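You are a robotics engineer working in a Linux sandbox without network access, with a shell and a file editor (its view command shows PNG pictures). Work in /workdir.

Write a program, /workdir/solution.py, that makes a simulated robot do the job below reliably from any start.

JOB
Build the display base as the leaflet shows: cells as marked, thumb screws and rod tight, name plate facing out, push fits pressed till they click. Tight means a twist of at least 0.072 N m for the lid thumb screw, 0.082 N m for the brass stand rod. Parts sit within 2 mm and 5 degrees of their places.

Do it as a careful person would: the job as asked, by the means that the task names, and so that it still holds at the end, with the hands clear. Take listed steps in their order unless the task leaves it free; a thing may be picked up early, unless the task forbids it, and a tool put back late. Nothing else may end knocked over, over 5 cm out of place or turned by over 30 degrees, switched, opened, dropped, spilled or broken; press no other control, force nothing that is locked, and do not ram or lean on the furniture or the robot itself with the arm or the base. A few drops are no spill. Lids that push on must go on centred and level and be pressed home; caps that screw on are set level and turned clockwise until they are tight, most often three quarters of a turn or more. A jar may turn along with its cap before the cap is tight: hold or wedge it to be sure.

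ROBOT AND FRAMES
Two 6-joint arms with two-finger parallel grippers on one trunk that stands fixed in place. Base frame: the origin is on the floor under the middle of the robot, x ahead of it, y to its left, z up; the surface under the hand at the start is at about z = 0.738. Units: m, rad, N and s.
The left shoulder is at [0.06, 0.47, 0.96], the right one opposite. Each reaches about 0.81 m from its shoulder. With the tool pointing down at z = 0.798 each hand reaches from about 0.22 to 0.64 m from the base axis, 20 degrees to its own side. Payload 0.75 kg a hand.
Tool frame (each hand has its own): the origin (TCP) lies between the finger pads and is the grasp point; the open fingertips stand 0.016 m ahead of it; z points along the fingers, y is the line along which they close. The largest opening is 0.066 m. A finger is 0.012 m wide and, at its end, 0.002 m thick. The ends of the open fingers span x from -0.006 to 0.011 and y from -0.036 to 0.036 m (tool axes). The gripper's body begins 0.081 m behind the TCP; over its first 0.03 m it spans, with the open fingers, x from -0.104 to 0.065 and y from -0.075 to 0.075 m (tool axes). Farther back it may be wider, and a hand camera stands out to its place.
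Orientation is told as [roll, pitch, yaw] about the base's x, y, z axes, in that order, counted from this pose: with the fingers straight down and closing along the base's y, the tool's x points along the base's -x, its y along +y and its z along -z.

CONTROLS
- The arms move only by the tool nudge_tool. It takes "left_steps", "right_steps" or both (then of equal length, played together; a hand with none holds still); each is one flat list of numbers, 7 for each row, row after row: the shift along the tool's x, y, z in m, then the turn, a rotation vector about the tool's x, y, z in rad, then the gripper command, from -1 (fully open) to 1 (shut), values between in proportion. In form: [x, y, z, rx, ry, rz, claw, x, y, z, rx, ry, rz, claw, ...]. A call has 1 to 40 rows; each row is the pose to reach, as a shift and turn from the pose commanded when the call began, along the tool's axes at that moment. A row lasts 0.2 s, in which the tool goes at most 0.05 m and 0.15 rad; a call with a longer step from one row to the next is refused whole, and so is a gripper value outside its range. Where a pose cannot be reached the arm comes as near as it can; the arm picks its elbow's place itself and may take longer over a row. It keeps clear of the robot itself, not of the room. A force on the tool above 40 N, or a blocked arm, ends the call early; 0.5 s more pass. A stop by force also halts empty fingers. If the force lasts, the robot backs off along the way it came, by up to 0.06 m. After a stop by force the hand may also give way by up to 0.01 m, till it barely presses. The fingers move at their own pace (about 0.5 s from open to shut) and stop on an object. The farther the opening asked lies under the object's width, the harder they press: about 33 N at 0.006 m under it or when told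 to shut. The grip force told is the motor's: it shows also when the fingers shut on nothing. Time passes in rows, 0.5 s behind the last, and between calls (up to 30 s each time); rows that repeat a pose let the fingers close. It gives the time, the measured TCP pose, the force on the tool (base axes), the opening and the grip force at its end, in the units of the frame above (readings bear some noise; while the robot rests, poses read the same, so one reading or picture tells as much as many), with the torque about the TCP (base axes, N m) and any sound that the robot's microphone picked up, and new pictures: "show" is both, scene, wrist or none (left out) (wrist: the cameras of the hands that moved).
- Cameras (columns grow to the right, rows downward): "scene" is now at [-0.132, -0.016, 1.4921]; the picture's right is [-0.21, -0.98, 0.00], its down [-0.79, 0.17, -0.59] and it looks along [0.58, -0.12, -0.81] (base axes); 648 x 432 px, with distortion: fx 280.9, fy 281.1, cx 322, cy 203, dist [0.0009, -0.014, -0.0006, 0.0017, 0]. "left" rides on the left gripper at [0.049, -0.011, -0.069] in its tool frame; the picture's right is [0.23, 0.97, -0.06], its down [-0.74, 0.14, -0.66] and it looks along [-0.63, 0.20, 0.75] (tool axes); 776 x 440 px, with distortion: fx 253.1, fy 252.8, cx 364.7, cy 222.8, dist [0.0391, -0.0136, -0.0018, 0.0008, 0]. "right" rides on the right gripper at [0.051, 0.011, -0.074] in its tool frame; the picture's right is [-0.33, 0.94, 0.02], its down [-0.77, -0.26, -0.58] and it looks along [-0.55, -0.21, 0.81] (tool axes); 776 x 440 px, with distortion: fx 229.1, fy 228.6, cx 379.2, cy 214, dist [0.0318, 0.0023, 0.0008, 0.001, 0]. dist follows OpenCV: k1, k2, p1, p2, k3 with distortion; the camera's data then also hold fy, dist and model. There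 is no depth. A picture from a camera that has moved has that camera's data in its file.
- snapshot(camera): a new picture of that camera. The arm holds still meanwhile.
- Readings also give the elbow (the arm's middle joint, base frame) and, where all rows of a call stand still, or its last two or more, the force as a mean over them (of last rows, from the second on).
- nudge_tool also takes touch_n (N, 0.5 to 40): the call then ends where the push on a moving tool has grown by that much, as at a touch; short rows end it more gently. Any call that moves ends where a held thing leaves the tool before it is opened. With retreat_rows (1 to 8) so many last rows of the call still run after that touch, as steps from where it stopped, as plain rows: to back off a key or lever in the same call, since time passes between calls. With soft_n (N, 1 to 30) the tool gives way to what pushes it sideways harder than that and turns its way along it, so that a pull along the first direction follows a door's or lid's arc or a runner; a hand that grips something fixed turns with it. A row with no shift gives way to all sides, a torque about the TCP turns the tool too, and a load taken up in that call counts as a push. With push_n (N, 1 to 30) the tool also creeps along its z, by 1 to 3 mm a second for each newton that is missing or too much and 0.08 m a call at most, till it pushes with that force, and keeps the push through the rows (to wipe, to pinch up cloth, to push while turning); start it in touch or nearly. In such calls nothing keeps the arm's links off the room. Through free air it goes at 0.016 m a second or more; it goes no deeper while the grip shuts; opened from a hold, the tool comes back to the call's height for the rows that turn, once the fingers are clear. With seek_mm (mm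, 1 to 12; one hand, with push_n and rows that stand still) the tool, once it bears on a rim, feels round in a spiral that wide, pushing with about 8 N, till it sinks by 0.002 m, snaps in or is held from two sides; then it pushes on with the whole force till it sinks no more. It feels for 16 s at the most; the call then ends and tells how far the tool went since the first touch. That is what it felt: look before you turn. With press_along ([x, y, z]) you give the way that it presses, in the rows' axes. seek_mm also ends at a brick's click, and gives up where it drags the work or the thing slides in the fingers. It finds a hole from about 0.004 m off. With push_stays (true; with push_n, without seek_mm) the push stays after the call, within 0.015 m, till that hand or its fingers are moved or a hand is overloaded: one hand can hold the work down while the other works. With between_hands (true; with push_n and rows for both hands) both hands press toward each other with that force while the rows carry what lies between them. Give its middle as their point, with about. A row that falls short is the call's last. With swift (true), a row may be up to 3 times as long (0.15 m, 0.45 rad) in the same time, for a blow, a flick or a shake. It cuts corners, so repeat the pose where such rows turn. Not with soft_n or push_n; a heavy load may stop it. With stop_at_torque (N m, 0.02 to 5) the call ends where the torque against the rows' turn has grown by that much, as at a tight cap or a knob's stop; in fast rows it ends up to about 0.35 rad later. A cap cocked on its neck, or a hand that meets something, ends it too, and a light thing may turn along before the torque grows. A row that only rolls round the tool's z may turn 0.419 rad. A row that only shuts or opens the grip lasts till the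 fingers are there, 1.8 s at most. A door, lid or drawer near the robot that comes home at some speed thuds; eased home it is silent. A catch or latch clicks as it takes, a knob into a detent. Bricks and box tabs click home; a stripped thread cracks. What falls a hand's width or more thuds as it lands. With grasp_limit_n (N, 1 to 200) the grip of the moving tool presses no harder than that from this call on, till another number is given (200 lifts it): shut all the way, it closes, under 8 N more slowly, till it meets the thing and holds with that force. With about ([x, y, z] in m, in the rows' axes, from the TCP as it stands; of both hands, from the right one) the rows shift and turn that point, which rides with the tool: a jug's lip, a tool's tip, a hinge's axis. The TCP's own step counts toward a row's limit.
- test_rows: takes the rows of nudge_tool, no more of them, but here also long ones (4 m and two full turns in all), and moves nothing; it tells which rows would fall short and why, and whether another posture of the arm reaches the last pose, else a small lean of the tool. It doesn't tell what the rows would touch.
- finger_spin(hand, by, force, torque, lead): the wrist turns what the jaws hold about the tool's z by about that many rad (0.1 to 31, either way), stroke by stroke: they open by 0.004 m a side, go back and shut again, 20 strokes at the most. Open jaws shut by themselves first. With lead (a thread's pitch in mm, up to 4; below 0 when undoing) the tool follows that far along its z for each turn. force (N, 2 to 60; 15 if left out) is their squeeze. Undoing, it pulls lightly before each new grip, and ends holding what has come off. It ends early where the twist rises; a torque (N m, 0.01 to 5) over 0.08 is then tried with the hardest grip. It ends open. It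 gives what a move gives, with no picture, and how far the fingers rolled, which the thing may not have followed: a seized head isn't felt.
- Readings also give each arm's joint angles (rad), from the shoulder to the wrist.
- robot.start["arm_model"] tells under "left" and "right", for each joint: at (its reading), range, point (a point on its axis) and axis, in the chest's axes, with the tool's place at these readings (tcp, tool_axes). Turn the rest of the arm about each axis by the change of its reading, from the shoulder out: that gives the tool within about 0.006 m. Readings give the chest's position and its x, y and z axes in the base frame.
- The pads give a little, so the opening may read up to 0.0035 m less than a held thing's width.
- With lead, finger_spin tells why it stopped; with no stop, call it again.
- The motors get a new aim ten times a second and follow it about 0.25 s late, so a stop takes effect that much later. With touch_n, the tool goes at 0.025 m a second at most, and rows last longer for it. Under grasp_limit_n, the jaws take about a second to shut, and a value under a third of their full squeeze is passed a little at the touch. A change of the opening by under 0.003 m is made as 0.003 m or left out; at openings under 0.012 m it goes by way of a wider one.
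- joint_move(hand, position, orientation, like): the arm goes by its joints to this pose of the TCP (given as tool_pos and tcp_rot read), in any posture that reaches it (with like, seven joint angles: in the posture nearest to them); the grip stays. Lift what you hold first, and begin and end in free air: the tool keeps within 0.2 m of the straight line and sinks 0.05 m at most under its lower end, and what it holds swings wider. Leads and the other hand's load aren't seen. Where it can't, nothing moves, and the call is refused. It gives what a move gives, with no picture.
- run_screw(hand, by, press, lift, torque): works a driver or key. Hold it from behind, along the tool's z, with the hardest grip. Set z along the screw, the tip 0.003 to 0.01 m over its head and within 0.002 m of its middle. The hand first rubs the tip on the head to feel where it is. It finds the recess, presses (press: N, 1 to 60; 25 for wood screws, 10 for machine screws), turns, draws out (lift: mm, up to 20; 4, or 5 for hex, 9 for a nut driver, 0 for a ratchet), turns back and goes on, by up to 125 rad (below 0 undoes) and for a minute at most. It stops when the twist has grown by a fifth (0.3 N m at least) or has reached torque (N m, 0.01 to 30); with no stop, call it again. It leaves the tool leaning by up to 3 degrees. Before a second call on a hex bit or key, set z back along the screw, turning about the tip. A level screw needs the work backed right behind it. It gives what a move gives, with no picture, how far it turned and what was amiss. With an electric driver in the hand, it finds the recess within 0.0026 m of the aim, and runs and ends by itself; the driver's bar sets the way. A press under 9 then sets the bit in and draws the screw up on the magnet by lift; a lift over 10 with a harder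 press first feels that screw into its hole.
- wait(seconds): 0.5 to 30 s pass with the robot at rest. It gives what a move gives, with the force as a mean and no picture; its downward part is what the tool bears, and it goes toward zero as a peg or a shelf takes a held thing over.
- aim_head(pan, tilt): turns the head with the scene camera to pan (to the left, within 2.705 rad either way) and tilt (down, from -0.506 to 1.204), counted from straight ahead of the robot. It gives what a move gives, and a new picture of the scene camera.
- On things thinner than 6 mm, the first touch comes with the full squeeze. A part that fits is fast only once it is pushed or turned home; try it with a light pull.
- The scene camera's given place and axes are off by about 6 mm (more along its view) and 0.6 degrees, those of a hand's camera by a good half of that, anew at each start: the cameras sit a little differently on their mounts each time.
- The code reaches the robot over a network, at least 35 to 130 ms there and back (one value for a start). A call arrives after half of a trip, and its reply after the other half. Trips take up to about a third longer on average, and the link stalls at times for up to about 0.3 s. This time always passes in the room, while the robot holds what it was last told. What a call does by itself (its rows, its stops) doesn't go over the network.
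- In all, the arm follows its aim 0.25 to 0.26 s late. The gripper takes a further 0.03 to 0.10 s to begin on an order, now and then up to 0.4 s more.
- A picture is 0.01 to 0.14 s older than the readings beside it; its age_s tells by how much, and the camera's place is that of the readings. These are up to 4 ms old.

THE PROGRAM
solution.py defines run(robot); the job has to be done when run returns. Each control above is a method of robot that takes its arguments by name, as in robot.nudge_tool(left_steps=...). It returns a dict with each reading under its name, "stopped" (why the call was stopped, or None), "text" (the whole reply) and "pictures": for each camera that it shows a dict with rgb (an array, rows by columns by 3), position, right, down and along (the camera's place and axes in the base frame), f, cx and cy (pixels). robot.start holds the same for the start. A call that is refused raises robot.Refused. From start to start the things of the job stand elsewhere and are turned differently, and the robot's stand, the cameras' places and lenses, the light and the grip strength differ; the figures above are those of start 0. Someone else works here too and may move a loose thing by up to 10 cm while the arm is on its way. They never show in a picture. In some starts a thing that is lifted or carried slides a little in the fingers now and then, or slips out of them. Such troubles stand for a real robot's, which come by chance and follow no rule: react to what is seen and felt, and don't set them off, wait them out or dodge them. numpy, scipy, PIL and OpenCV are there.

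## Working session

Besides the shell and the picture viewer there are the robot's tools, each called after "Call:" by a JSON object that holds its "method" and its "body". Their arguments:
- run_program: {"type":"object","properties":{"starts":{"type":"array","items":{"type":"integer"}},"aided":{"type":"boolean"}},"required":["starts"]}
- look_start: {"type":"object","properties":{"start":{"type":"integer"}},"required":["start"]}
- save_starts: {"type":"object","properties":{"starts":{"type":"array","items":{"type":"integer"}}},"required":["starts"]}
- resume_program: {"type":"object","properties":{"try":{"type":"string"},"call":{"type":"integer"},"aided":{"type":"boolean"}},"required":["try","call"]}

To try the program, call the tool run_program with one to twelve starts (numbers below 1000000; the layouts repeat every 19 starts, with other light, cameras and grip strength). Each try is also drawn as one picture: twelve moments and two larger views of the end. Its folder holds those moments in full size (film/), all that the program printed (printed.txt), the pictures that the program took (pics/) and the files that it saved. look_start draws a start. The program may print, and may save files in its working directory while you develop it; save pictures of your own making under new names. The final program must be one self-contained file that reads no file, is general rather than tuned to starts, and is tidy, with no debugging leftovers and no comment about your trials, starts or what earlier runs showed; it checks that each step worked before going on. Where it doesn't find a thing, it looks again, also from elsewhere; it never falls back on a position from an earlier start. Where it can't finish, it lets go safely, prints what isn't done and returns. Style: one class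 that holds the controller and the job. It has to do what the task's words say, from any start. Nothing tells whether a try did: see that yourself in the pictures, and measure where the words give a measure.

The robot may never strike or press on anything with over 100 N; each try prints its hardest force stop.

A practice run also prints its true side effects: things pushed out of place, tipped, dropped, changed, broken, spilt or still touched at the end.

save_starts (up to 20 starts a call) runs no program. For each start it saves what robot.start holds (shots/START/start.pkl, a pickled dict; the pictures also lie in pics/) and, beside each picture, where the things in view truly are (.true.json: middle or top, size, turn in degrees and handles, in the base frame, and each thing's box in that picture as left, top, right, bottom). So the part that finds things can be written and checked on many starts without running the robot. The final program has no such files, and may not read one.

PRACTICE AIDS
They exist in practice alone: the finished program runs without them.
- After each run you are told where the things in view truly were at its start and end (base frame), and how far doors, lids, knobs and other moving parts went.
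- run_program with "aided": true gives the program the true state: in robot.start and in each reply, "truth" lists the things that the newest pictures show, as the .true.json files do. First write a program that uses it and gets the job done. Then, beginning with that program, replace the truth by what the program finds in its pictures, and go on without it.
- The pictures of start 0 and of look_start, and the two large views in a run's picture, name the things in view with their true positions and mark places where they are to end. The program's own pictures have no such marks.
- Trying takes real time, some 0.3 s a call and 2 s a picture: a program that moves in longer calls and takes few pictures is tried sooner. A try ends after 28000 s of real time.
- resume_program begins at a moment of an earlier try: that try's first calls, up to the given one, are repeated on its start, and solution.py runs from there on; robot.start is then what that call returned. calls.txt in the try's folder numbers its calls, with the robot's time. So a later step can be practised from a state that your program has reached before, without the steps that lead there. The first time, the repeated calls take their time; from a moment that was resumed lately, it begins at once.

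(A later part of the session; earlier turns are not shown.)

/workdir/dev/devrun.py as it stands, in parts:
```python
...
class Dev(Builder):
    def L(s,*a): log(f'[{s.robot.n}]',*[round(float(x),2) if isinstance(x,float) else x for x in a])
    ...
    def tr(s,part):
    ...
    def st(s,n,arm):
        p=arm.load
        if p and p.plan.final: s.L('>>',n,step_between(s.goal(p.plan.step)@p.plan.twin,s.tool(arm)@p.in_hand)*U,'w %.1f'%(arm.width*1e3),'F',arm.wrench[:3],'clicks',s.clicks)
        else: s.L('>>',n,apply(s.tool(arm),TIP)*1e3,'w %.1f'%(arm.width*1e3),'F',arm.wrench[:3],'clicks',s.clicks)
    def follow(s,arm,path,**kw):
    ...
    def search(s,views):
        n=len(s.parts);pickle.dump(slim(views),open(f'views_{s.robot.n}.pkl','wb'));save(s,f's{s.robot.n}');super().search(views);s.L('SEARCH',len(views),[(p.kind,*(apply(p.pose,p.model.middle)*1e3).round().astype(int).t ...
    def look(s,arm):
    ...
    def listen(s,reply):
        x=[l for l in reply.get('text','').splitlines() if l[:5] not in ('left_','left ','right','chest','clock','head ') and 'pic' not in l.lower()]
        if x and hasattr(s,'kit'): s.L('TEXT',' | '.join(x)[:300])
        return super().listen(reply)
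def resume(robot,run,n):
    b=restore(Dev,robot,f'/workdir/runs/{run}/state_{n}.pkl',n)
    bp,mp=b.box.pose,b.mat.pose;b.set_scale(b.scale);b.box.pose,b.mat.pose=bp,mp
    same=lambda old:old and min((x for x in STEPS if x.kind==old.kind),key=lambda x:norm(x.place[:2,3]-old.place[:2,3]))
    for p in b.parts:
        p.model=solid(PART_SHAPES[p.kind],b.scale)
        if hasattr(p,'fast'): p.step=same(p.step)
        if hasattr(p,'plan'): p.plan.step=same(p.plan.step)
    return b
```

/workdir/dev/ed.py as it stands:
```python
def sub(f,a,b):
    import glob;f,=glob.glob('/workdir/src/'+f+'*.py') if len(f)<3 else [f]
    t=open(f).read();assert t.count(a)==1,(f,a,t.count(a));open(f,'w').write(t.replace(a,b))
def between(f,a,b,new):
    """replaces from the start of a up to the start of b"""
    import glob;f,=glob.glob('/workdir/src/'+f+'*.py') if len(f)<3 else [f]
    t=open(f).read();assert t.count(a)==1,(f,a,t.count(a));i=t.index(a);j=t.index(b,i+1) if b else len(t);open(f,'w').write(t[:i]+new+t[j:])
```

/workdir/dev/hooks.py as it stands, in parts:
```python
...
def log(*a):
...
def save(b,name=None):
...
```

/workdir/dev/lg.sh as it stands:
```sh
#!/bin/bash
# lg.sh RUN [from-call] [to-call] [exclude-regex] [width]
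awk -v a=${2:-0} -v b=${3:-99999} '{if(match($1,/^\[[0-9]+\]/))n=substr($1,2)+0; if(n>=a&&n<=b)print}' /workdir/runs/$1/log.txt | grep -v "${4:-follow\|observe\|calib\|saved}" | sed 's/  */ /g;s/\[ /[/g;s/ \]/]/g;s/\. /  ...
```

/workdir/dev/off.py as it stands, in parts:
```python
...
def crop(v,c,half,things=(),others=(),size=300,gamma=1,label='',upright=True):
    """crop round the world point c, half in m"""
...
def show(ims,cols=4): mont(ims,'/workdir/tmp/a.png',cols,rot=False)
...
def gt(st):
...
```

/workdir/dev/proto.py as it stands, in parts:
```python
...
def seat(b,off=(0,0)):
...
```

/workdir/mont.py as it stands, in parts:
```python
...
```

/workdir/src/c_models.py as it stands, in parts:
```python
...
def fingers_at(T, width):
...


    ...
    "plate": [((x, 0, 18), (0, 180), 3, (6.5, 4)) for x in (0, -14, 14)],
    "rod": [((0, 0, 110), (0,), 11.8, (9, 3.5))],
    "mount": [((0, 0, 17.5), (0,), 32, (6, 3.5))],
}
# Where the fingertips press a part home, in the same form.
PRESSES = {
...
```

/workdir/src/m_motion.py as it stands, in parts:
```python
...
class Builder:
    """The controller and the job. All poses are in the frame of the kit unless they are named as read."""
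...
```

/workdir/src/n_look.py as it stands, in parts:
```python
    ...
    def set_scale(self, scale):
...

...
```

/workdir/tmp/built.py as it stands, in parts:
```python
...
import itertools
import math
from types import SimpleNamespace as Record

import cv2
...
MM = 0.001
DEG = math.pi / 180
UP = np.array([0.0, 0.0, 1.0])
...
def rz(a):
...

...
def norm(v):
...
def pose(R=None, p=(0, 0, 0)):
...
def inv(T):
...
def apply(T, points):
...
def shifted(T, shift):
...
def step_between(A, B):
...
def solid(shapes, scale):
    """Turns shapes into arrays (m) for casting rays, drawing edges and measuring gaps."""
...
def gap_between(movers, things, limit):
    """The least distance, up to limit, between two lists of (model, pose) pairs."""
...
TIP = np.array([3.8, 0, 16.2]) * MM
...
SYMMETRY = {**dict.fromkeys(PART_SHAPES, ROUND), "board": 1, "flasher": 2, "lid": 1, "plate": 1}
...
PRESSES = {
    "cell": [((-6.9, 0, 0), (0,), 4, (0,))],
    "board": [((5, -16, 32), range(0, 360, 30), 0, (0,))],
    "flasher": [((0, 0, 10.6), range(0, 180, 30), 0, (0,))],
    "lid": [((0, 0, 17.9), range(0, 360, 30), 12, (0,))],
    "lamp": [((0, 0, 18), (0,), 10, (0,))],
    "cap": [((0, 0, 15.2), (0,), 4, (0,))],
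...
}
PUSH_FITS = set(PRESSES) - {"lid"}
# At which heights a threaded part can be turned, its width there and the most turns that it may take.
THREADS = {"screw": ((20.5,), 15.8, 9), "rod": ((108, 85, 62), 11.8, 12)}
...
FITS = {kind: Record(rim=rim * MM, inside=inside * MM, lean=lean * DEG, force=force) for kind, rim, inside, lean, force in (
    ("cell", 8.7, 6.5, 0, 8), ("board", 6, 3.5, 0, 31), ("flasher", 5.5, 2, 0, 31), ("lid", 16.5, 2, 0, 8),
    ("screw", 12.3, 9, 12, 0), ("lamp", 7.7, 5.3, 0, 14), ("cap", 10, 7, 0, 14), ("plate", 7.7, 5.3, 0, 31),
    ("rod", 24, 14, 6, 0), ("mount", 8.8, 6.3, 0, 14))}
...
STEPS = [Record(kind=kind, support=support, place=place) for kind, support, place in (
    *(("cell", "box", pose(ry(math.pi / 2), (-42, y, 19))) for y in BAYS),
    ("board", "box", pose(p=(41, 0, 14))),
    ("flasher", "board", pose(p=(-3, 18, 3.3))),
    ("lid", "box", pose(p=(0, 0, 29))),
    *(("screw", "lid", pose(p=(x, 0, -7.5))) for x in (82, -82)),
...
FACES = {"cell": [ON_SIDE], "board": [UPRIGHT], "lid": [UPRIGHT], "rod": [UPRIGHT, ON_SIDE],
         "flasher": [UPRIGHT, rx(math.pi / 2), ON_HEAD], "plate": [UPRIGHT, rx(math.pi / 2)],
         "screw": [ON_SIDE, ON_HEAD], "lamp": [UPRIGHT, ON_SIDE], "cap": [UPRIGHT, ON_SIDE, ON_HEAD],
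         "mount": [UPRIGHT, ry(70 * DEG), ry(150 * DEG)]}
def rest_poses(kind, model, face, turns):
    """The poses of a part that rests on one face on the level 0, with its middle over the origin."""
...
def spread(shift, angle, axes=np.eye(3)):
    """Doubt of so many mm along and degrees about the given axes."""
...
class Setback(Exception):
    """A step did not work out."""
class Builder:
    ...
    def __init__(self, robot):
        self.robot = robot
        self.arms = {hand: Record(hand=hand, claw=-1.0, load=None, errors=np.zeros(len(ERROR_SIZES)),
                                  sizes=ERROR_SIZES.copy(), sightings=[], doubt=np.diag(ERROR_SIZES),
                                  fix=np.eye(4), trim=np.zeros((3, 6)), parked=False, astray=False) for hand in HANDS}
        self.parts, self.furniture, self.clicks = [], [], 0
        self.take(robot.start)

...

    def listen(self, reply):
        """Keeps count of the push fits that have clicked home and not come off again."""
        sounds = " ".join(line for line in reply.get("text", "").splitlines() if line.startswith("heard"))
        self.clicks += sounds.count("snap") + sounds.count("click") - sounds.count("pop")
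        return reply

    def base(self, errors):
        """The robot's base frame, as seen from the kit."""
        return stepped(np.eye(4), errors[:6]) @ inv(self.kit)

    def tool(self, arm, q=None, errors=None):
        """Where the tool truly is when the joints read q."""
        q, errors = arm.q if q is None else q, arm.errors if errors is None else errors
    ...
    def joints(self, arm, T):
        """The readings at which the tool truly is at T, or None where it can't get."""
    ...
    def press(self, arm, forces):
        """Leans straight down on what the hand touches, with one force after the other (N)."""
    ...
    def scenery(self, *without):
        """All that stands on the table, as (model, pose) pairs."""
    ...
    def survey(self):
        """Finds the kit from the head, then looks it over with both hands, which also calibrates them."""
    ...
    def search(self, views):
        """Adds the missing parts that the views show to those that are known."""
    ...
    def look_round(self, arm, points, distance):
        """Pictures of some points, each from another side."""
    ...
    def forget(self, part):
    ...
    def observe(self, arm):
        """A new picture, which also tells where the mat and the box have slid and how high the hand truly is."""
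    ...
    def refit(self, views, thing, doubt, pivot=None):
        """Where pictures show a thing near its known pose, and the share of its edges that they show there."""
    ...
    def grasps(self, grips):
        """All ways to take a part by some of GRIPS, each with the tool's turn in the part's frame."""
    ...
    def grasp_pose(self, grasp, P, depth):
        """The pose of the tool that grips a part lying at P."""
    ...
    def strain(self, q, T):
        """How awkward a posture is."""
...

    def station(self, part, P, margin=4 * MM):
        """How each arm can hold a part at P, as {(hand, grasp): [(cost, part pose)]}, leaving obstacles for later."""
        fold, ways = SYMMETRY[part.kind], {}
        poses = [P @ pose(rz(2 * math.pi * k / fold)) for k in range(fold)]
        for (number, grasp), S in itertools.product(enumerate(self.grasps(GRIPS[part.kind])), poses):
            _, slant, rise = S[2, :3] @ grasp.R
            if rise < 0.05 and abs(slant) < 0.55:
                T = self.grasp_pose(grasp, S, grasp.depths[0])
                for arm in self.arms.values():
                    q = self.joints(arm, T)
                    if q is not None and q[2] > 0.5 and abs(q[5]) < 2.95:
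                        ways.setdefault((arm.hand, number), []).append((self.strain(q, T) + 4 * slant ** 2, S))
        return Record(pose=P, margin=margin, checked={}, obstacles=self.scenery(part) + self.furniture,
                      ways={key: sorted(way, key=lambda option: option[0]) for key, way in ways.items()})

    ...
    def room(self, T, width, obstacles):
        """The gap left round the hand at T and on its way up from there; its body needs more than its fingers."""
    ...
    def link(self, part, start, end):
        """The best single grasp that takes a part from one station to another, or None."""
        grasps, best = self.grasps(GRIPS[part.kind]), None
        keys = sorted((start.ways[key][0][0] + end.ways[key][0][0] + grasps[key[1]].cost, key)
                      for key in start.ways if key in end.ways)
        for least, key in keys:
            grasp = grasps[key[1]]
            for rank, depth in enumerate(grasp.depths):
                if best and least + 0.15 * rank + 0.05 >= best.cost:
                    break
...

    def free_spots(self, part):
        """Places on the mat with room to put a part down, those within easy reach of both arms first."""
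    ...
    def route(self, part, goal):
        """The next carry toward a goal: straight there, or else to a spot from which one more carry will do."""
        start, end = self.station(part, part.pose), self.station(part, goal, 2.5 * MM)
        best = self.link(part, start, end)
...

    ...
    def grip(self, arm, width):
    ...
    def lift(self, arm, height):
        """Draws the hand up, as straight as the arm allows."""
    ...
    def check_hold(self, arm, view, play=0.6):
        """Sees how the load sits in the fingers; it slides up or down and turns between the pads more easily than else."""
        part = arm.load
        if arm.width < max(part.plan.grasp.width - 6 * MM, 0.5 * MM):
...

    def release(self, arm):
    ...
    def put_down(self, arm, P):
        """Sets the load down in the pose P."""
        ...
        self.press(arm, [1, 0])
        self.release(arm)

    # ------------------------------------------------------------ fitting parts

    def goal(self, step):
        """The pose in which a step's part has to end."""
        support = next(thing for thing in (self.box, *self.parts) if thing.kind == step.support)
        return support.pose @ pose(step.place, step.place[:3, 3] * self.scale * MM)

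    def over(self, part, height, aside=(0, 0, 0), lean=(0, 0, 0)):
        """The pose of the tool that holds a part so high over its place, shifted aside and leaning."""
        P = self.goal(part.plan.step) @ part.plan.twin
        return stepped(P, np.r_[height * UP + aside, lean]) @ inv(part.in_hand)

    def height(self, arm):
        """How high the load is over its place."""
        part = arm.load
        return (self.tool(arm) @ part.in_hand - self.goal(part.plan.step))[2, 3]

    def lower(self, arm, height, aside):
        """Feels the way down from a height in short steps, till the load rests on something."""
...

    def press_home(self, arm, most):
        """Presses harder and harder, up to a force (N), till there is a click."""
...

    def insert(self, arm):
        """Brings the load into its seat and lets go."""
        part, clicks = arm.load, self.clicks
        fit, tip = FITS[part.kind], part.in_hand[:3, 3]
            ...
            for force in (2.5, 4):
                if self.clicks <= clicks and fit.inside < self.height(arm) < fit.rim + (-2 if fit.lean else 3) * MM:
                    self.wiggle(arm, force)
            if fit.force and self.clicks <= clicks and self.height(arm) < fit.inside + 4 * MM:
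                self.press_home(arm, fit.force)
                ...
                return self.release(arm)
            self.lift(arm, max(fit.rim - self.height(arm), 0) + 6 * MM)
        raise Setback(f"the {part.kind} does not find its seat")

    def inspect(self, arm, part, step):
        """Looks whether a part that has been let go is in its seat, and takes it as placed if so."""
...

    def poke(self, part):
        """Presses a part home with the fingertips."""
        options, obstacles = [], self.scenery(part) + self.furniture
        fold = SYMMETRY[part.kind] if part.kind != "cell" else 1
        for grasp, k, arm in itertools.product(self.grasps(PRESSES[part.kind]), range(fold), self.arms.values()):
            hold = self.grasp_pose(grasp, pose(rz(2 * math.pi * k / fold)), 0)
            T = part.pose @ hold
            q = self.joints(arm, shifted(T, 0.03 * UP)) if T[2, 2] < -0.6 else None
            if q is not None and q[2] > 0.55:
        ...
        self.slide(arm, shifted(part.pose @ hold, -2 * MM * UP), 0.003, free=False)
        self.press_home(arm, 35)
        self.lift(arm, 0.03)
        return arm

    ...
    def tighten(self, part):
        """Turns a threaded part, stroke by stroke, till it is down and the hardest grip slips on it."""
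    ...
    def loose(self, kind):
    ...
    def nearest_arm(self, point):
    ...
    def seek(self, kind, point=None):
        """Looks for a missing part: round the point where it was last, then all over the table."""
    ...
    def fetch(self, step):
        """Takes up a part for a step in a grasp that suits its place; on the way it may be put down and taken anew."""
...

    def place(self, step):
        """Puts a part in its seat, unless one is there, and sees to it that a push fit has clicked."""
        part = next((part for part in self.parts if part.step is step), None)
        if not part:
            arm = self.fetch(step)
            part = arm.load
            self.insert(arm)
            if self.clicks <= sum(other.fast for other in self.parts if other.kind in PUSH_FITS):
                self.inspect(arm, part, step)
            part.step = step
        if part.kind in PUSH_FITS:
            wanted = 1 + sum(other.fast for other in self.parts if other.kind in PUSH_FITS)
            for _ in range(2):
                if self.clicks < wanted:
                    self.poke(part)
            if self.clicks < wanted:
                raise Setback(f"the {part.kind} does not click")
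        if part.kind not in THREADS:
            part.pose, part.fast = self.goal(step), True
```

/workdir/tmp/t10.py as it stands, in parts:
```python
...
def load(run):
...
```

```bash
cd /workdir && cat > /tmp/e.py <<'E'
from ed import *
sub('a_','import math\n','import math\nimport re\n')
between('m_','    def listen(','    def base(','''    def listen(self, reply):
        """Notes which push fit has clicked home or come off again: that of the part in work, or else the one next to it."""
        work, heard = self.in_work, " ".join(re.findall(r"^heard.*", reply.get("text", ""), re.MULTILINE))
        for sound in re.findall("snap|click|pop", heard):
            parts = [part for part in self.parts
                     if part.kind in PUSH_FITS and (part.step or part is work) and part.fast == (sound == "pop")]
            gaps = [-1 if part is work else gap_between([(work.model, work.pose)], [(part.model, part.pose)], 1) for part in parts]
            if parts:
                parts[np.argmin(gaps)].fast = sound != "pop"
        return reply

''')
sub('m_','self.parts, self.furniture, self.clicks = [], [], 0','self.parts, self.furniture, self.in_work = [], [], None')
between('q_','    def press_home(','    def insert','''    def press_home(self, arm, part, most):
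        """Presses harder and harder, up to a force (N), till a part clicks."""
        last = 4
        for force in (*(force for force in (14, 23, 31) if force < most), most):
            if not part.fast:
                self.press(arm, np.linspace(last, force, 4)[1:])
                last = force
        self.press(arm, [last / 2, 2, 1])

''')
sub('q_','part, clicks = arm.load, self.clicks','part = arm.load')
sub('q_','if self.clicks <= clicks and fit.inside','if not part.fast and fit.inside')
between('q_','            if fit.force and self.clicks','            self.lift(arm, max','''            self.press_home(arm, part, fit.force if self.height(arm) < fit.inside + 4 * MM else 0)
            self.check_hold(arm, self.observe(arm))
            if part.fast or self.height(arm) < fit.inside:
                part.step = part.plan.step
                return self.release(arm)
''')
sub('q_','            if not part.fast:\n','            if force and not part.fast:\n')
sub('q_','self.press_home(arm, 35)\n        self.lift(arm, 0.03)\n        return arm','self.press_home(arm, part, 35)\n        self.lift(arm, 0.03)\n        if not part.fast:\n            raise Setback(f"the {part.kind} does not click")')
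between('q_','    def inspect(','    def poke','''    def seated(self, views, part):
        """Whether pictures show a part in the seat where it was let go; they also tell how deep."""
        goal, fit = self.goal(part.step) @ part.plan.twin, FITS[part.kind]
        part.pose = shifted(goal, fit.inside / 3 * UP)
        part.pose, share = self.refit(views, part, spread((0.6, 0.6, 1 + fit.inside / MM / 3), (2, 2, 1)), np.zeros(3))
        miss = step_between(goal, part.pose)
        return share > 0.5 and norm(miss[:2]) < 2.5 * MM and miss[2] < fit.inside + MM

''')
sub('q_','''        """Presses a part home with the fingertips."""
        options, obstacles = [], self.scenery(part) + self.furniture
        fold = SYMMETRY[part.kind] if part.kind != "cell" else 1
        for grasp, k, arm in itertools.product(self.grasps(PRESSES[part.kind]), range(fold), self.arms.values()):''','''        """Presses a part home with the fingertips; the board takes the push through its cap once that is on."""
        top = next((other for other in self.parts if (part.kind, other.kind) == ("board", "cap") and other.step), part)
        options, obstacles = [], self.scenery(top) + self.furniture
        fold = SYMMETRY[top.kind] if top.kind != "cell" else 1
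        for grasp, k, arm in itertools.product(self.grasps(PRESSES[top.kind]), range(fold), self.arms.values()):''')
t=open('src/q_seat.py').read();i=t.index('    def poke');open('src/q_seat.py','w').write(t[:i]+t[i:].replace('part.pose','top.pose').replace('''        fold = SYMMETRY[top.kind] if top.kind != "cell" else 1\n''','''        fold = SYMMETRY[top.kind]\n''').replace("if T[2, 2] < -0.6 else None","if T[2, 2] < -0.6 and abs(T[2, 1]) < 0.15 and on_top else None").replace("            q = self.joints(arm, shifted(T, 0.03","            on_top = apply(T, TIP)[2] > top.pose[2, 3]\n            q = self.joints(arm, shifted(T, 0.03"))
sub('c_','''    "lid": [((0, 0, 17.9), range(0, 360, 30), 12, (0,))],\n''','')
sub('c_','PUSH_FITS = set(PRESSES) - {"lid"}\n','')
sub('m_','PUSH_FITS','PRESSES')
sub('p_','''        self.release(arm)
''','''        self.release(arm)

    def put_back(self, arm):
        """Sets the load down where it came from, or else on any face and free spot that suit the hold."""
        part, options = arm.load, []
        obstacles = self.scenery() + self.furniture
        places = [(0.0 if norm(part.origin[:2, 3] - self.box.pose[:2, 3]) > 0.11 else 5.0, part.origin)]
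        for spot, (rank, face) in itertools.product(self.free_spots(part), enumerate(FACES[part.kind][part.kind == "rod":])):
            places += [(1.0 + rank, shifted(rest, spot)) for rest in rest_poses(part.kind, part.model, face, 8)]
        for (cost, P), k in itertools.product(places, range(SYMMETRY[part.kind])):
            P = P @ pose(rz(2 * math.pi * k / SYMMETRY[part.kind]))
            T = P @ inv(part.in_hand)
            q = self.joints(arm, shifted(T, 0.04 * UP)) if T[2, 2] < 0 else None
            if q is not None:
                overlap = max(-self.room(T, part.plan.release, obstacles), 0)
                options.append((cost + self.strain(q, T) + overlap / MM, len(options), shifted(P, overlap * UP)))
        if not options:
            raise Setback(f"there is nowhere to put the {part.kind} down")
        self.put_down(arm, min(options)[2])
''')
between('s_','    def place(',None,'''    def place(self, step):
        arm = self.fetch(step)
        part = arm.load
        self.insert(arm)
        if not part.fast:
            self.grip(arm, 0.05)
            if not self.seated([self.observe(arm)], part):
                raise Setback(f"the {part.kind} does not sit in its place")

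    def fasten(self, part):
        self.in_work = part
        if part.kind in PRESSES:
            self.poke(part)
        elif part.kind in THREADS:
            self.tighten(part)
        part.fast = True

    def undone(self):
        """What is left to do, in order, as (step, part in its seat or None); both screws go in before one is tightened."""
        seats = [(step, next((part for part in self.parts if part.step is step), None)) for step in STEPS]
        kinds = [step.kind for step in STEPS]
        return sorted((seat for seat in seats if not (seat[1] and seat[1].fast)),
                      key=lambda seat: (kinds.index(seat[0].kind), bool(seat[1]) and seat[0].kind == "screw"))

    def free_hands(self):
        """Lets go of whatever is held, where it is safe, and draws the hands up."""
        for arm in self.arms.values():
            part = arm.load
            if part and part.fast:
                part.step = part.plan.step
            if part and not part.step and arm.width > MM:
                self.lift(arm, 0.035)
                self.put_back(arm)
            elif not arm.parked:
                self.press(arm, [0])
                self.grip(arm, arm.width + 6 * MM)
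                if part:
                    part.pose, arm.load = self.tool(arm) @ part.in_hand, None
                self.lift(arm, 0.04)

    def recover(self, stubborn):
        """Frees the hands and looks anew at the part in work; one that stubbornly won't click will be taken out again."""
        self.free_hands()
        part = self.in_work
        if not part or part.fast:
            return
        point = apply(part.pose, part.model.middle)
        if part.step and not (stubborn and part.kind in PRESSES):
            if self.seated(self.look_round(self.nearest_arm(point), [point] * 2, 0.19), part):
                return
        self.forget(part)
        self.seek(part.kind, point)

    def build(self):
        """Works through the leaflet; after a setback the step is taken up again from what the cameras then show."""
        self.search(self.survey())
        setbacks, upset = {}, False
        while self.undone():
            key = id(self.undone()[0][0])
            try:
                if upset:
                    self.recover(stubborn=setbacks.get(key, 0) % 3 == 0)
                upset = False
                for step, part in self.undone()[:1]:
                    self.fasten(part) if part else self.place(step)
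            except (Setback, self.robot.Refused) as setback:
                self.say(setback)
                setbacks[key], upset = setbacks.get(key, 0) + 1, True
                if setbacks[key] > 8:
                    return
            for step, part in itertools.product(STEPS, self.parts):
                if part.step is step and part.fast:
                    part.pose = self.goal(step)

    def say(self, setback):
        print(f"Setback: {setback}")
''')
sub('dev/devrun.py',",'clicks',s.clicks)\n        else",",'FAST'*p.fast)\n        else")
sub('dev/devrun.py',",'clicks',s.clicks)",")")
between('dev/devrun.py','    def inspect','    def poke','''    def seated(s,views,part):
        r=super().seated(views,part);G=s.goal(part.step);s.L('SEATED',r,step_between(G,part.pose)[:3]*1e3,'tilt %.1f'%(math.acos(min(1,G[:3,2]@part.pose[:3,2]))/DEG),s.tr(part));return r
    def say(s,e): s.L('SETBACK',e,'<'.join(f.name for f in traceback.extract_tb(e.__traceback__)[::-1] if 'built' in f.filename))
''')
sub('dev/devrun.py',"'clock','head ')","'clock','head ','taken')")
sub('dev/devrun.py',"def resume(robot,run,n):\n","def resume(robot,run,n):\n    global T0;T0=time.time();Dev.survey=lambda s:[]\n")
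sub('dev/devrun.py',"        n=len(s.parts);","        if not views: return\n        n=len(s.parts);")
open('dev/devrun.py','a').write('''def go(b,f=None):
    try: (f or b.build)()
    except Exception: log(traceback.format_exc()[-900:])
    save(b);print('calls',b.robot.n,'real %.0f'%(time.time()-T0),'wall %.0f'%b.robot.wall,'undone',[x.kind for x,_ in b.undone()],'setbacks',open('log.txt').read().count('SETBACK'))
''')
E
PYTHONPATH=dev python /tmp/e.py
cat > solution.py <<'E'
import sys; sys.path.insert(0,'/workdir/dev')
from devrun import *
def run(robot):
    b=resume(robot,'022_start0',275);b.in_work=None
    for p in b.parts:
        p.fast=p.step is not None
        if p.fast: p.step=min((x for x in STEPS if x.kind==p.kind),key=lambda x:norm(b.goal(x)[:3,3]-p.pose[:3,3]))
    STEPS[:]=[x for x in STEPS if x.kind!='cell' or any(p.step is x for p in b.parts)]
    for x in STEPS:
        for p in b.parts:
            if p.step is x: p.pose=b.goal(x)
    go(b)
E
cd tmp && python -c "
import sys;sys.path.insert(0,'/workdir/dev')
from devrun import *"; python -m pyflakes built.py 2>&1 | head
```

```text
python3.13: No module named pyflakes
```

Call:
{"method": "resume_program", "body": {"try": "022_start0", "call": 275, "aided": true}}

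```text
start 0: the program ran to its end; ended at 717 s after 32 calls; force stops 0; side effects: none; picture: runs/024_start0/film.png
truly, at the start (base frame, m): base lid middle [0.566, -0.283, 0.755], turned 95.0 degrees; name plate middle [0.368, -0.329, 0.758], turned 82.0 degrees; battery cell middle [0.412, 0.286, 0.753], turned 133.0 degrees; battery cell middle [0.491, 0.169, 0.753], turned -112.0 degrees; battery cell middle [0.453, 0.076, 0.754], turned -96.0 degrees; dimmer board middle [0.397, 0.209, 0.77], turned 6.0 degrees; flasher module middle [0.321, 0.22, 0.752], turned -106.0 degrees; lid thumb screw middle [0.426, -0.347, 0.754], turned 75.0 degrees; lid thumb screw middle [0.388, -0.277, 0.754], turned 176.0 degrees; dimmer cap middle [0.36, -0.229, 0.754], turned 39.0 degrees; uplight lamp middle [0.389, -0.205, 0.757], turned 86.0 degrees; uplight lamp middle [0.344, 0.143, 0.757], turned -126.0 degrees; brass stand rod middle [0.516, 0.249, 0.814], turned 124.0 degrees; hull mount middle [0.584, 0.249, 0.76], turned -144.0 degrees; display base box middle [0.488, -0.09, 0.763], turned -86.0 degrees; display base board middle [0.469, -0.091, 0.755], turned -86.0 degrees
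truly, at the end (base frame, m): base lid middle [0.484, -0.092, 0.784], turned -90.0 degrees; name plate middle [0.368, -0.329, 0.758], turned 82.0 degrees; battery cell middle [0.412, 0.286, 0.753], turned 133.0 degrees; battery cell middle [0.491, 0.169, 0.754], turned -112.0 degrees; lid thumb screw middle [0.484, -0.172, 0.78], turned -91.0 degrees; lid thumb screw middle [0.387, -0.289, 0.754], turned 176.0 degrees; dimmer cap middle [0.36, -0.229, 0.754], turned 39.0 degrees; uplight lamp middle [0.389, -0.205, 0.757], turned 86.0 degrees; uplight lamp middle [0.344, 0.143, 0.757], turned -126.0 degrees; brass stand rod middle [0.516, 0.249, 0.814], turned 124.0 degrees; hull mount middle [0.584, 0.249, 0.76], turned -144.0 degrees
calls 307 real 79 wall 58 undone ['screw', 'lamp', 'lamp', 'cap', 'plate', 'rod', 'mount'] setbacks 9
```

```bash
cd /workdir; bash dev/lg.sh 024_start0 | grep '=====\|PICK\|SETBACK\|SEATED\|TEXT\|SWING\|NOTE\|SEARCH\|POKE\|Error\|File' | head -90
```

```text
[275] ===== 5 screw t 0 sim 644
[275] PICK screw right cost 2.74 False [0 0 19.5] 5.0 tilt [0, 0] at [168.8 -107.7 7.5]
[277] SETBACK the screw has shifted pick<fetch<place<build
[286] SEARCH 3 [('screw', 192, -112, 6)]
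[286] ===== 5 screw t 32 sim 674
[286] SETBACK no screw is found that a hand can take fetch<place<build
[289] ===== 5 screw t 39 sim 682
[289] SETBACK no screw is found that a hand can take fetch<place<build
[292] ===== 5 screw t 46 sim 688
[292] SETBACK no screw is found that a hand can take fetch<place<build
[295] ===== 5 screw t 52 sim 694
[295] SETBACK no screw is found that a hand can take fetch<place<build
[298] ===== 5 screw t 58 sim 700
[298] SETBACK no screw is found that a hand can take fetch<place<build
[301] ===== 5 screw t 64 sim 705
[301] SETBACK no screw is found that a hand can take fetch<place<build
[304] ===== 5 screw t 70 sim 711
[304] SETBACK no screw is found that a hand can take fetch<place<build
[307] ===== 5 screw t 77 sim 717
[307] SETBACK no screw is found that a hand can take fetch<place<build
```

```bash
cd /workdir && export OMP_NUM_THREADS=1 OPENBLAS_NUM_THREADS=1 && cat >> dev/off.py <<'E'
def state(run,n):
    b=Builder.__new__(Builder);d=pickle.load(open(f'/workdir/runs/{run}/state_{n}.pkl','rb'));d.pop('_truth');vars(b).update(d)
    bp,mp=b.box.pose,b.mat.pose;b.set_scale(b.scale);b.box.pose,b.mat.pose=bp,mp
    same=lambda old:old and min((x for x in STEPS if x.kind==old.kind),key=lambda x:norm(x.place[:2,3]-old.place[:2,3]))
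    for p in b.parts:
        p.model=solid(PART_SHAPES[p.kind],b.scale);p.step=same(p.step)
        if hasattr(p,'plan'): p.plan.step=same(p.plan.step)
    return b
def seen(run,n):
    """a saved picture with the things as they were believed"""
    d=pickle.load(open(f'/workdir/runs/{run}/v/{n:04d}.pkl','rb'));v=Record(**d['view']);v.rgb=cv2.imread(f'/workdir/runs/{run}/v/{n:04d}.jpg')[...,::-1].astype(np.float32);v.log=np.log(v.rgb+12)
    v.valid=np.unpackbits(v.valid)[:v.rgb[...,0].size].reshape(v.rgb.shape[:2]).astype(bool);v.cover=fingers_at(v.tool,v.width);v.n=n
    v.things=[Record(kind=k,pose=T,held=h,placed=pl,model=solid({'mat':mat_shapes,'box':box_shapes}.get(k,lambda:PART_SHAPES[k])(),d['scale'])) for k,T,h,pl in d['things']];return v
def searched(run,n):
    b=state(run,f's{n}');V=pickle.load(open(f'/workdir/runs/{run}/views_{n}.pkl','rb'))
    for v in V: v.rgb=v.rgb.astype(np.float32);v.log=np.log(v.rgb+12);v.arm=b.arms[v.arm]
    return b,V
E
cat > tmp/u3.py <<'E'
import sys;sys.path.insert(0,'/workdir/dev')
from off import *
b,V=searched('024_start0',286);n=len(b.parts);b.search(V);p=b.parts[-1]
c=np.array([.185,-.108,.008]);V=[seen('024_start0',277)]+V
show([crop(v,c,.05,size=280) for v in V]+[crop(v,c,.05,[(p.model,p.pose),(b.mat.model,b.mat.pose)],size=280) for v in V],4)
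print(apply(inv(b.kit),[0.387, -0.289, 0.754])*1e3,b.mat.pose)
E
python tmp/u3.py; bash dev/lg.sh 024_start0 275 287 saved
```

```text
[ 189.47 -117.21    7.  ] [[ 1. -0.  0.  0.]
 [ 0.  1.  0.  0.]
 [ 0.  0.  1.  0.]
 [ 0.  0.  0.  1.]]
[275] ===== 5 screw t 0 sim 644
[275] PICK screw right cost 2.74 False [0 0 19.5] 5.0 tilt [0, 0] at [168.8 -107.7 7.5]
[276] follow r 23 to [185.2 -110.7 62.8] miss [0.8 -0.9 -0.9 -0.3 -0.1 0.1] F [-0.2 0.6 1.9]
[277] observe mat 0.94 399 [0.9 -0.9 -0.2] [0.5 0.2 0]
[277] observe box 0.79 334 [-0.7 0.6 0] [0.1 0.1 0]
[277] fit screw 0.95 58 [11.2 -1.1 -0.4 -0.1 -0.6 0.7] crop 0
[277] SETBACK the screw has shifted pick<fetch<place<build
[278] >> press 0 [189.1 -110.9 47.1] w 40.0 F [1.3 -0.2 -1.3]
[279] grip 46.0 -> 45.9 0.1
[280] follow r 7 to [184.3 -109.9 102.8] miss [-1.3 0.6 -0.4 -0.2 0.2 0] F [0.2 0.9 -3.6]
[281] follow r 11 to [179.1 -114.1 139.9] miss [0.1 1.1 0.6 0.1 0.1 0] F [0.9 0.1 -2.7]
[282] observe mat 0.93 398 [-0.1 0.4 -0.1] [0 -0.1 0]
[282] observe box 0.83 243 [0.2 0.1 -0.1] [0 -0.1 0]
[283] follow r 19 to [202.2 -128.3 134.1] miss [0.6 -0.2 -0.4 0 0 -0.2] F [3.6 2.7 -0.8]
[284] observe mat 0.98 344 [0.1 -0.2 0.1] [-0.4 0 0]
[285] follow r 31 to [221.9 -88.1 134.7] miss [0.1 0.5 -0.4 0 0.2 0] F [-4.1 -1.6 -0.2]
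[286] observe mat 0.98 399 [0.2 -0.2 0] [0.2 0.2 0]
[286] SEARCH 3 [('screw', 192, -112, 6)]
[286] ===== 5 screw t 32 sim 674
[286] SETBACK no screw is found that a hand can take fetch<place<build
[287] >> press 0 [219.8 -96.6 120.6] w 65.9 F [-2.8 -1.2 0.2]
```

View /workdir/tmp/a.png

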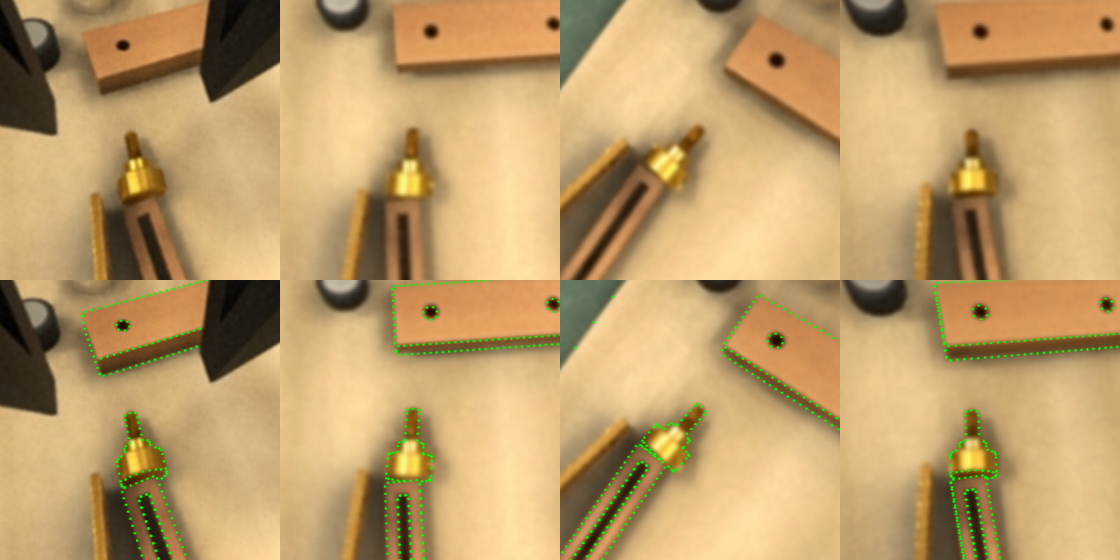

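```bash
cd /workdir && export OMP_NUM_THREADS=1 OPENBLAS_NUM_THREADS=1 && cat > /tmp/e.py <<'E'
from ed import *
sub('c_','# Where the fingertips press','''# Further grips, only good for getting a part out of a cramped place.
SPARE_GRIPS = {
    "cell": [((0, 0, z), (0,), 14, (3, 1.5)) for z in (-5, 5, -17, 17, -22, 21)],
    "board": [((5, -16, 22), range(0, 360, 30), 5.2, (6, 2))],
    "flasher": [((x, 0, 6), (0,), 14, (3, 1, -0.5)) for x in (0, -6, 6, -11, 11)],
    "screw": [((0, 0, z), (0,), width, (3, 1.5)) for z, width in ((17, 15.8), (23, 15.8), (4, 4.6))],
    "lamp": [((0, 0, 13), (0,), 18, (3, 1))],
    "cap": [((0, 0, 11), (0,), 20, (3, 1))],
    "plate": [((x, 0, 18), (0, 180), 3, (4, 0)) for x in (-26, 26)],
    "rod": [((0, 0, z), (0,), 11.8, (4, 2)) for z in (45, 70)],
    "mount": [((0, 0, 23), (0,), 5.8, (3, 1.5)), ((0, 0, 7), (0,), 20.6, (4, 2))],
}
# Where the fingertips press''')
sub('o_','def station(self, part, P, margin=4 * MM):','def station(self, part, P, final=False):')
sub('o_','''        for (number, grasp), S in itertools.product(enumerate(self.grasps(GRIPS[part.kind])), poses):''','''        grasps = self.grasps(GRIPS[part.kind] + ([] if final else SPARE_GRIPS.get(part.kind, [])))
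        for (number, grasp), S in itertools.product(enumerate(grasps), poses):''')
sub('o_','Record(pose=P, margin=margin,','Record(grasps=grasps, margin=(2.5 if final else 4) * MM,')
sub('o_','self.grasps(GRIPS[part.kind]), None','start.grasps, None')
sub('o_','self.station(part, goal, 2.5 * MM)','self.station(part, goal, final=True)')
sub('c_','"rod": [((0, 0, 110), (0,), 11.8, (9, 3.5))],','"rod": [((0, 0, z), (0,), 11.8, (9, 3.5)) for z in (80, 110)],')
E
PYTHONPATH=dev python /tmp/e.py
cat > tmp/u4.py <<'E'
import sys;sys.path.insert(0,'/workdir/dev')
from off import *
def desc(b,p,plan): return f"{plan.arm.hand[0]}{plan.cost:.1f}"+','.join(f"{round(math.asin(b.grasp_pose(plan.grasp,S,0)[2,0])/DEG):+d}" for S in (plan.start,plan.end))
for st in map(int,sys.argv[1:]):
    b,V,P=gt(st);b.parts=P;t=time.time();out=[]
    for a in b.arms.values(): a.fix=np.eye(4)
    for p in P: p.step=None
    for step in STEPS:
        s=''
        for k in range(4):
            c=[(pl.cost,i,pl,p) for i,p in enumerate(b.loose(step.kind)) if (pl:=b.route(p,b.goal(step)))]
            if not c: s+='NONE';p=(b.loose(step.kind)+[None])[0];break
            _,_,pl,p=min(c);s+=desc(b,p,pl)
            if pl.final: break
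            s+='>';p.pose=pl.end
        if p: p.pose=b.goal(step);p.step=step
        out.append(step.kind[:2]+':'+s)
    print(st,*out,'%.0fs'%(time.time()-t),flush=True)
E
python tmp/u4.py $(seq 0 2 18) > tmp/o1 & python tmp/u4.py $(seq 1 2 18) > tmp/o2; wait; cat tmp/o1 tmp/o2 | sort -n
```

```text
0 ce:l0.7+22,+22 ce:l1.1+28,+30 ce:l1.4+0,+0>r0.6+15,+15 bo:l0.7+1,+0>r0.0+0,+0 fl:l1.0+0,+0>r0.1+0,+0 li:r0.1+0,+0 sc:r2.0-43,+45 sc:r2.7+2,+0>l2.0+45,-45 la:r0.3-15,-15 la:r0.9-31,-30 ca:r0.0+0,+0 pl:r0.1+0,+0 ro:l1.5-37,-38 mo:l1.7-45,-45 24s
1 ce:r0.1+0,+0 ce:l0.9+0,+0>r0.1+0,+0 ce:l1.1+0,+0>r0.3-8,-8 bo:l0.8+7,+0>r0.0+0,+0 fl:l1.6+30,+30>r0.1+0,+0 li:r0.0+0,+0 sc:r2.0+36,-52 sc:l2.3+29,-60 la:r0.2+8,+7 la:l0.7+0,+0>r0.0+0,+0 ca:r0.0+1,+0 pl:r0.1+1,+0 ro:l1.7-45,-45 mo:l1.9-45,-45 21s
2 ce:r0.1+0,+0 ce:l0.6-7,-8 ce:l1.8-8,-7 bo:l0.8-3,+7>r0.0+0,+0 fl:l1.5-22,-22>r0.2+0,+0 li:r0.1+0,+0 sc:r2.0-34,+52 sc:r2.9+3,+0>r2.1+45,-45 la:r0.3-15,-15 la:r0.0-1,+0 ca:l1.0-30,-30 pl:r0.1+0,+0 ro:l0.6-22,-22 mo:r0.3-16,-15 25s
3 ce:r0.3+8,+8 ce:l1.1+16,+15>r0.0+0,+0 ce:r1.6+29,+30 bo:l1.5-12,-15>r0.5-15,-15 fl:r1.0-24,-22 li:r0.0+0,+0 sc:r2.1+45,-45 sc:r2.2+52,-38 la:r0.1-1,+0 la:r0.1-7,-7 ca:r0.0+0,+0 pl:r0.1+0,+0 ro:l2.5+52,+52 mo:l0.9-15,-15>r0.0+0,+0 26s
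4 ce:r0.1+0,+0 ce:l0.7+0,+0>r0.0+0,+0 ce:l0.7-1,+0>r0.0+0,+0 bo:r0.0+0,+0 fl:r0.4+8,+7 li:r0.0+0,+0 sc:r2.1+43,-45 sc:r2.1+44,-45 la:r0.0-1,+0 la:r0.1+8,+7 ca:r1.1-31,-30 pl:r0.1+0,+0 ro:l2.4+45,+45 mo:r0.3-15,-15 29s
5 ce:l0.3+7,+8 ce:l0.5+15,+15 ce:l0.9+22,+22 bo:l0.8-3,-7>r0.0+0,+0 fl:l1.2+8,+7>r0.3+0,+0 li:r0.1-8,-7 sc:r2.0+45,-45 sc:r2.0+45,-45 la:l0.5+14,+15 la:r0.1-5,-7 ca:r0.0+0,+0 pl:r0.2-8,-7 ro:l0.9-30,-30 mo:l0.9-29,-30 16s
6 ce:r0.1-1,+0 ce:l1.0+6,+8>r0.1+0,+0 ce:l1.0+8,+8>r0.1+0,+0 bo:r1.7+38,+38 fl:l2.9-46,-45>r0.2+0,+0 li:r0.0+0,+0 sc:r2.1+44,-45 sc:r2.4+23,-68 la:r0.0-1,+0 la:r1.1+15,+15 ca:r0.0+0,+0 pl:r0.1+0,+0 ro:r2.6+53,+52 mo:r0.3-14,-15 44s
7 ce:l0.6+15,+15 ce:l0.9+23,+22 ce:l2.0+16,+15>r0.8-22,-22 bo:l0.7+0,+0>r0.0+0,+0 fl:r1.2+22,+22 li:r0.1-8,-7 sc:r2.0-43,+45 sc:r2.0+45,-45 la:r0.5-20,-22 la:r0.0+0,+0 ca:l1.6+38,+38 pl:r0.2+0,+0 ro:l1.3-37,-38 mo:l1.3-37,-38 25s
8 ce:r0.2+0,+0 ce:r0.4-8,-8 ce:l0.9+1,+0>r0.0+0,+0 bo:l1.6-22,-22>r0.5-15,-15 fl:l1.1-7,-7>r0.2+0,+0 li:r0.0+0,+0 sc:r2.0-44,+45 sc:r3.0-1,+0>l2.1+52,-38 la:r0.0+1,+0 la:r0.0+1,+0 ca:l1.8+44,-45>r0.0+0,+0 pl:r0.1+0,+0 ro:r2.6+52,+52 mo:r0.9-30,-30 33s
9 ce:l0.2+1,+0 ce:l0.2+0,+0 ce:l0.5+14,+15 bo:l1.0-18,-15 fl:l0.9+22,+22 li:r0.0+0,+0 sc:r2.1+43,-45 sc:r2.3+38,-52 la:r0.3-14,-15 la:r0.0-1,+0 ca:l0.5-15,-15 pl:r0.2+0,+0 ro:l0.2+8,+7 mo:l0.3-15,-15 19s
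10 ce:l0.8+0,+0>r0.0+0,+0 ce:l0.8+1,+0>r0.0+0,+0 ce:l0.9+0,+0>r0.2+0,+0 bo:l0.9+7,+7>r0.0+0,+0 fl:l2.2-38,-38>r0.2+0,+0 li:r0.0+0,+0 sc:r2.1+44,-45 sc:r2.9+3,+0>l2.1+45,-45 la:r0.1-7,-7 la:r0.0+0,+0 ca:l0.8-9,-7>r0.0+0,+0 pl:r0.1+1,+0 ro:l2.3+52,+52 mo:r1.1-30,-30 42s
11 ce:l0.5+16,+15 ce:l0.9+0,+0>r0.0+0,+0 ce:l1.8+23,+22 bo:r0.5-19,-15 fl:l1.1-8,-7>r0.2+0,+0 li:r0.1+0,+0 sc:r2.2+29,-60 sc:r2.6-37,+52 la:r0.1-7,-7 la:l0.7-2,+0>r0.0+0,+0 ca:r0.1+8,+7 pl:r0.1+0,+0 ro:l0.9-30,-30 mo:l1.3-38,-38 23s
12 ce:l0.8+22,+22 ce:l0.9+0,+0>r0.2+0,+0 ce:l1.8+9,+8>r0.4-8,-8 bo:r1.2-29,-22 fl:r0.6-15,-15 li:r0.0+0,+0 sc:r2.0+45,-45 sc:r2.3+46,-45 la:r0.3-14,-15 la:l1.2-21,-22>r0.0+0,+0 ca:r0.0-1,+0 pl:r0.1+0,+0 ro:l1.3-37,-38 mo:r0.1+0,+0 35s
13 ce:l0.1+1,+0 ce:l0.2-1,+0 ce:l0.2+6,+8 bo:l1.2+33,+22 fl:l1.3+30,+30 li:r0.2+8,+7 sc:r2.0+37,-52 sc:r2.1+29,-60 la:l0.2+8,+7 la:r0.1+0,+0 ca:r0.0+1,+0 pl:r0.3-8,-7 ro:l0.5+15,+15 mo:l1.2-30,-30 16s
14 ce:r0.1+0,+0 ce:l1.0-1,+0>r0.1+0,+0 ce:r1.4+19,+15 bo:l0.8+0,+0>r0.0+0,+0 fl:l1.0+0,+0>r0.2+0,+0 li:r0.1+0,+0 sc:r2.0+52,-38 sc:r2.1+44,-45 la:r0.2+8,+7 la:r1.6-36,-38 ca:r0.0+0,+0 pl:r0.1-1,+0 ro:l1.2-35,-38 mo:l1.3-37,-38 19s
15 ce:l0.8-14,-15 ce:l1.6-7,-7 ce:l2.4+8,+7 bo:l1.5+8,+0>r0.8-22,-22 fl:l1.8+7,+7>r0.9+15,+15 li:r0.7-23,-22 sc:r2.1+44,-45 sc:r3.2-1,+0>r2.1+52,-38 la:l0.8-21,-22 la:r0.4-13,-15 ca:r0.1-7,-7 pl:r0.9+23,+22 ro:l0.9-30,-30 mo:l1.5-38,-38 29s
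16 ce:l0.8+21,+22 ce:l1.2-1,+0>r0.3-8,-8 ce:l1.3+2,+0>r0.6-15,-15 bo:l0.7+0,+0>r0.0+0,+0 fl:l1.8+23,+22>r0.1+0,+0 li:r0.0+0,+0 sc:r2.0+44,-45 sc:r2.1+28,-60 la:r0.3-14,-15 la:r0.0-1,+0 ca:l1.8-46,-45 pl:r0.1+1,+0 ro:l1.3-37,-38 mo:l1.4-38,-38 23s
17 ce:l0.9+22,+22 ce:l1.2+30,+30 ce:l0.8+1,+0>r0.1+0,+0 bo:l0.8-10,+0>r0.0+0,+0 fl:r0.5+15,+15 li:r0.0+0,+0 sc:r2.3+22,-68 sc:r2.8-2,+0>l2.0+45,-45 la:r0.1+0,+0 la:r0.0+1,+0 ca:l0.7+1,+0>r0.0+0,+0 pl:r0.1+0,+0 ro:l1.8-45,-45 mo:l1.7-45,-45 22s
18 ce:l0.8+23,+22 ce:l1.1+8,+8>r0.1+0,+0 ce:r1.2+22,+22 bo:l0.8+0,+0>r0.0+0,+0 fl:l1.5-22,-22>r0.2+0,+0 li:r0.0+0,+0 sc:r2.1+36,-52 sc:r2.1+38,-52 la:r0.2+5,+7 la:r0.0+0,+0 ca:r0.0+0,+0 pl:r0.2+0,+0 ro:l1.3-38,-38 mo:l1.3-37,-38 23s
```

Call:
{"method": "resume_program", "body": {"try": "022_start0", "call": 275, "aided": true}}

```text
start 0: the program ran to its end; ended at 1172 s after 235 calls; force stops 0; side effects: none; picture: runs/025_start0/film.png
truly, at the start (base frame, m): base lid middle [0.566, -0.283, 0.755], turned 95.0 degrees; name plate middle [0.368, -0.329, 0.758], turned 82.0 degrees; battery cell middle [0.412, 0.286, 0.753], turned 133.0 degrees; battery cell middle [0.491, 0.169, 0.753], turned -112.0 degrees; battery cell middle [0.453, 0.076, 0.754], turned -96.0 degrees; dimmer board middle [0.397, 0.209, 0.77], turned 6.0 degrees; flasher module middle [0.321, 0.22, 0.752], turned -106.0 degrees; lid thumb screw middle [0.426, -0.347, 0.754], turned 75.0 degrees; lid thumb screw middle [0.388, -0.277, 0.754], turned 176.0 degrees; dimmer cap middle [0.36, -0.229, 0.754], turned 39.0 degrees; uplight lamp middle [0.389, -0.205, 0.757], turned 86.0 degrees; uplight lamp middle [0.344, 0.143, 0.757], turned -126.0 degrees; brass stand rod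 middle [0.516, 0.249, 0.814], turned 124.0 degrees; hull mount middle [0.584, 0.249, 0.76], turned -144.0 degrees; display base box middle [0.488, -0.09, 0.763], turned -86.0 degrees; display base board middle [0.469, -0.091, 0.755], turned -86.0 degrees
truly, at the end (base frame, m): base lid middle [0.484, -0.092, 0.784], turned -90.0 degrees; name plate middle [0.368, -0.328, 0.758], turned 82.0 degrees; battery cell middle [0.412, 0.286, 0.753], turned 133.0 degrees; battery cell middle [0.491, 0.169, 0.754], turned -112.0 degrees; dimmer board middle [0.484, -0.132, 0.776], turned -89.0 degrees; lid thumb screw middle [0.484, -0.172, 0.78], turned -91.0 degrees; lid thumb screw middle [0.359, 0.008, 0.755], turned -87.0 degrees; dimmer cap middle [0.36, -0.229, 0.754], turned 39.0 degrees; uplight lamp middle [0.389, -0.204, 0.757], turned 86.0 degrees; uplight lamp middle [0.344, 0.143, 0.757], turned -126.0 degrees; brass stand rod middle [0.516, 0.249, 0.814], turned 124.0 degrees; hull mount middle [0.584, 0.249, 0.76], turned -144.0 degrees; yellow duster middle [0.462, -0.672, 0.757], its own corners [[0.536, -0.603, 0.739], [0.559, -0.713, 0.739], [0.443, -0.632, 0.778], [0.399, -0.566, 0.739]], 23% lying open; display base box middle [0.484, -0.092, 0.763], turned -90.0 degrees; display base board middle [0.469, -0.091, 0.755], turned -86.0 degrees
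calls 510 real 646 wall 572 undone ['screw', 'lamp', 'lamp', 'cap', 'plate', 'rod', 'mount'] setbacks 7
```

```bash
cd /workdir; bash dev/lg.sh 025_start0 | grep '=====\|PICK\|SETBACK\|SEATED\|TEXT\|SWING\|NOTE\|SEARCH\|POKE\|Error\|File' | head -100
```

```text
[275] ===== 5 screw t 0 sim 644
[275] PICK screw right cost 2.74 False [0 0 19.5] 5.0 tilt [0, 0] at [168.8 -107.7 7.5]
[277] SETBACK the screw has shifted pick<fetch<place<build
[286] SEARCH 3 [('screw', 192, -112, 7)]
[286] ===== 5 screw t 31 sim 674
[286] PICK screw right cost 2.92 False [0 0 3.9] 3.0 tilt [0, 0] at [180.8 -110.3 6.8]
[301] PICK screw right cost 2.8 False [0 0 16.6] 3.0 tilt [0, 0] at [-103.6 -107.7 5.7]
[318] PICK screw left cost 1.99 True [0 0 19.5] 3.5 tilt [52, -38] at [-104.1 -108.4 7.8]
[377] SETBACK the screw does not find its seat insert<place<build
[393] SEARCH 3 [('screw', -102, -120, 6)]
[393] ===== 5 screw t 379 sim 876
[393] PICK screw right cost 2.8 False [0 0 16.6] 3.0 tilt [-1, 0] at [-105.7 -108.6 6.1]
[410] PICK screw left cost 2.13 True [0 0 19.5] 3.5 tilt [52, -38] at [-105.2 -110.5 7.1]
[420] SETBACK the fingers missed the screw pick<fetch<place<build
[430] SEARCH 3 [('screw', -106, -123, 8)]
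[430] ===== 5 screw t 462 sim 963
[430] PICK screw left cost 2.05 True [0 0 19.5] 3.5 tilt [53, -38] at [-106.4 -111.7 7.6]
[440] SETBACK the fingers missed the screw pick<fetch<place<build
[450] SEARCH 3 [('screw', -106, -124, 8)]
[450] ===== 5 screw t 503 sim 1016
[450] PICK screw left cost 1.98 True [0 0 19.5] 3.5 tilt [52, -38] at [-106.4 -111.9 8.1]
[460] SETBACK the fingers missed the screw pick<fetch<place<build
[470] SEARCH 3 [('screw', -106, -124, 7)]
[470] ===== 5 screw t 548 sim 1070
[470] PICK screw left cost 2.09 True [0 0 19.5] 3.5 tilt [52, -38] at [-106 -111.8 7.1]
[480] SETBACK the fingers missed the screw pick<fetch<place<build
[490] SEARCH 3 [('screw', -106, -124, 7)]
[490] ===== 5 screw t 596 sim 1123
[490] PICK screw left cost 2.3 True [0 0 19.5] 3.5 tilt [39, -52] at [-106 -111.9 7.2]
[500] SETBACK the fingers missed the screw pick<fetch<place<build
[509] SEARCH 3 [('screw', 0, -14, 40)]
[509] ===== 5 screw t 637 sim 1163
[509] PICK screw right cost 3.71 False [0 0 3.9] 1.5 tilt [-5, -8] at [7.4 -22.8 40.9]
 File "/workdir/runs/025_start0/built.py", line 1107, in travel
 File "/workdir/runs/025_start0/built.py", line 940, in tool
TypeError: unsupported operand type(s) for +: 'NoneType' and 'float'
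```

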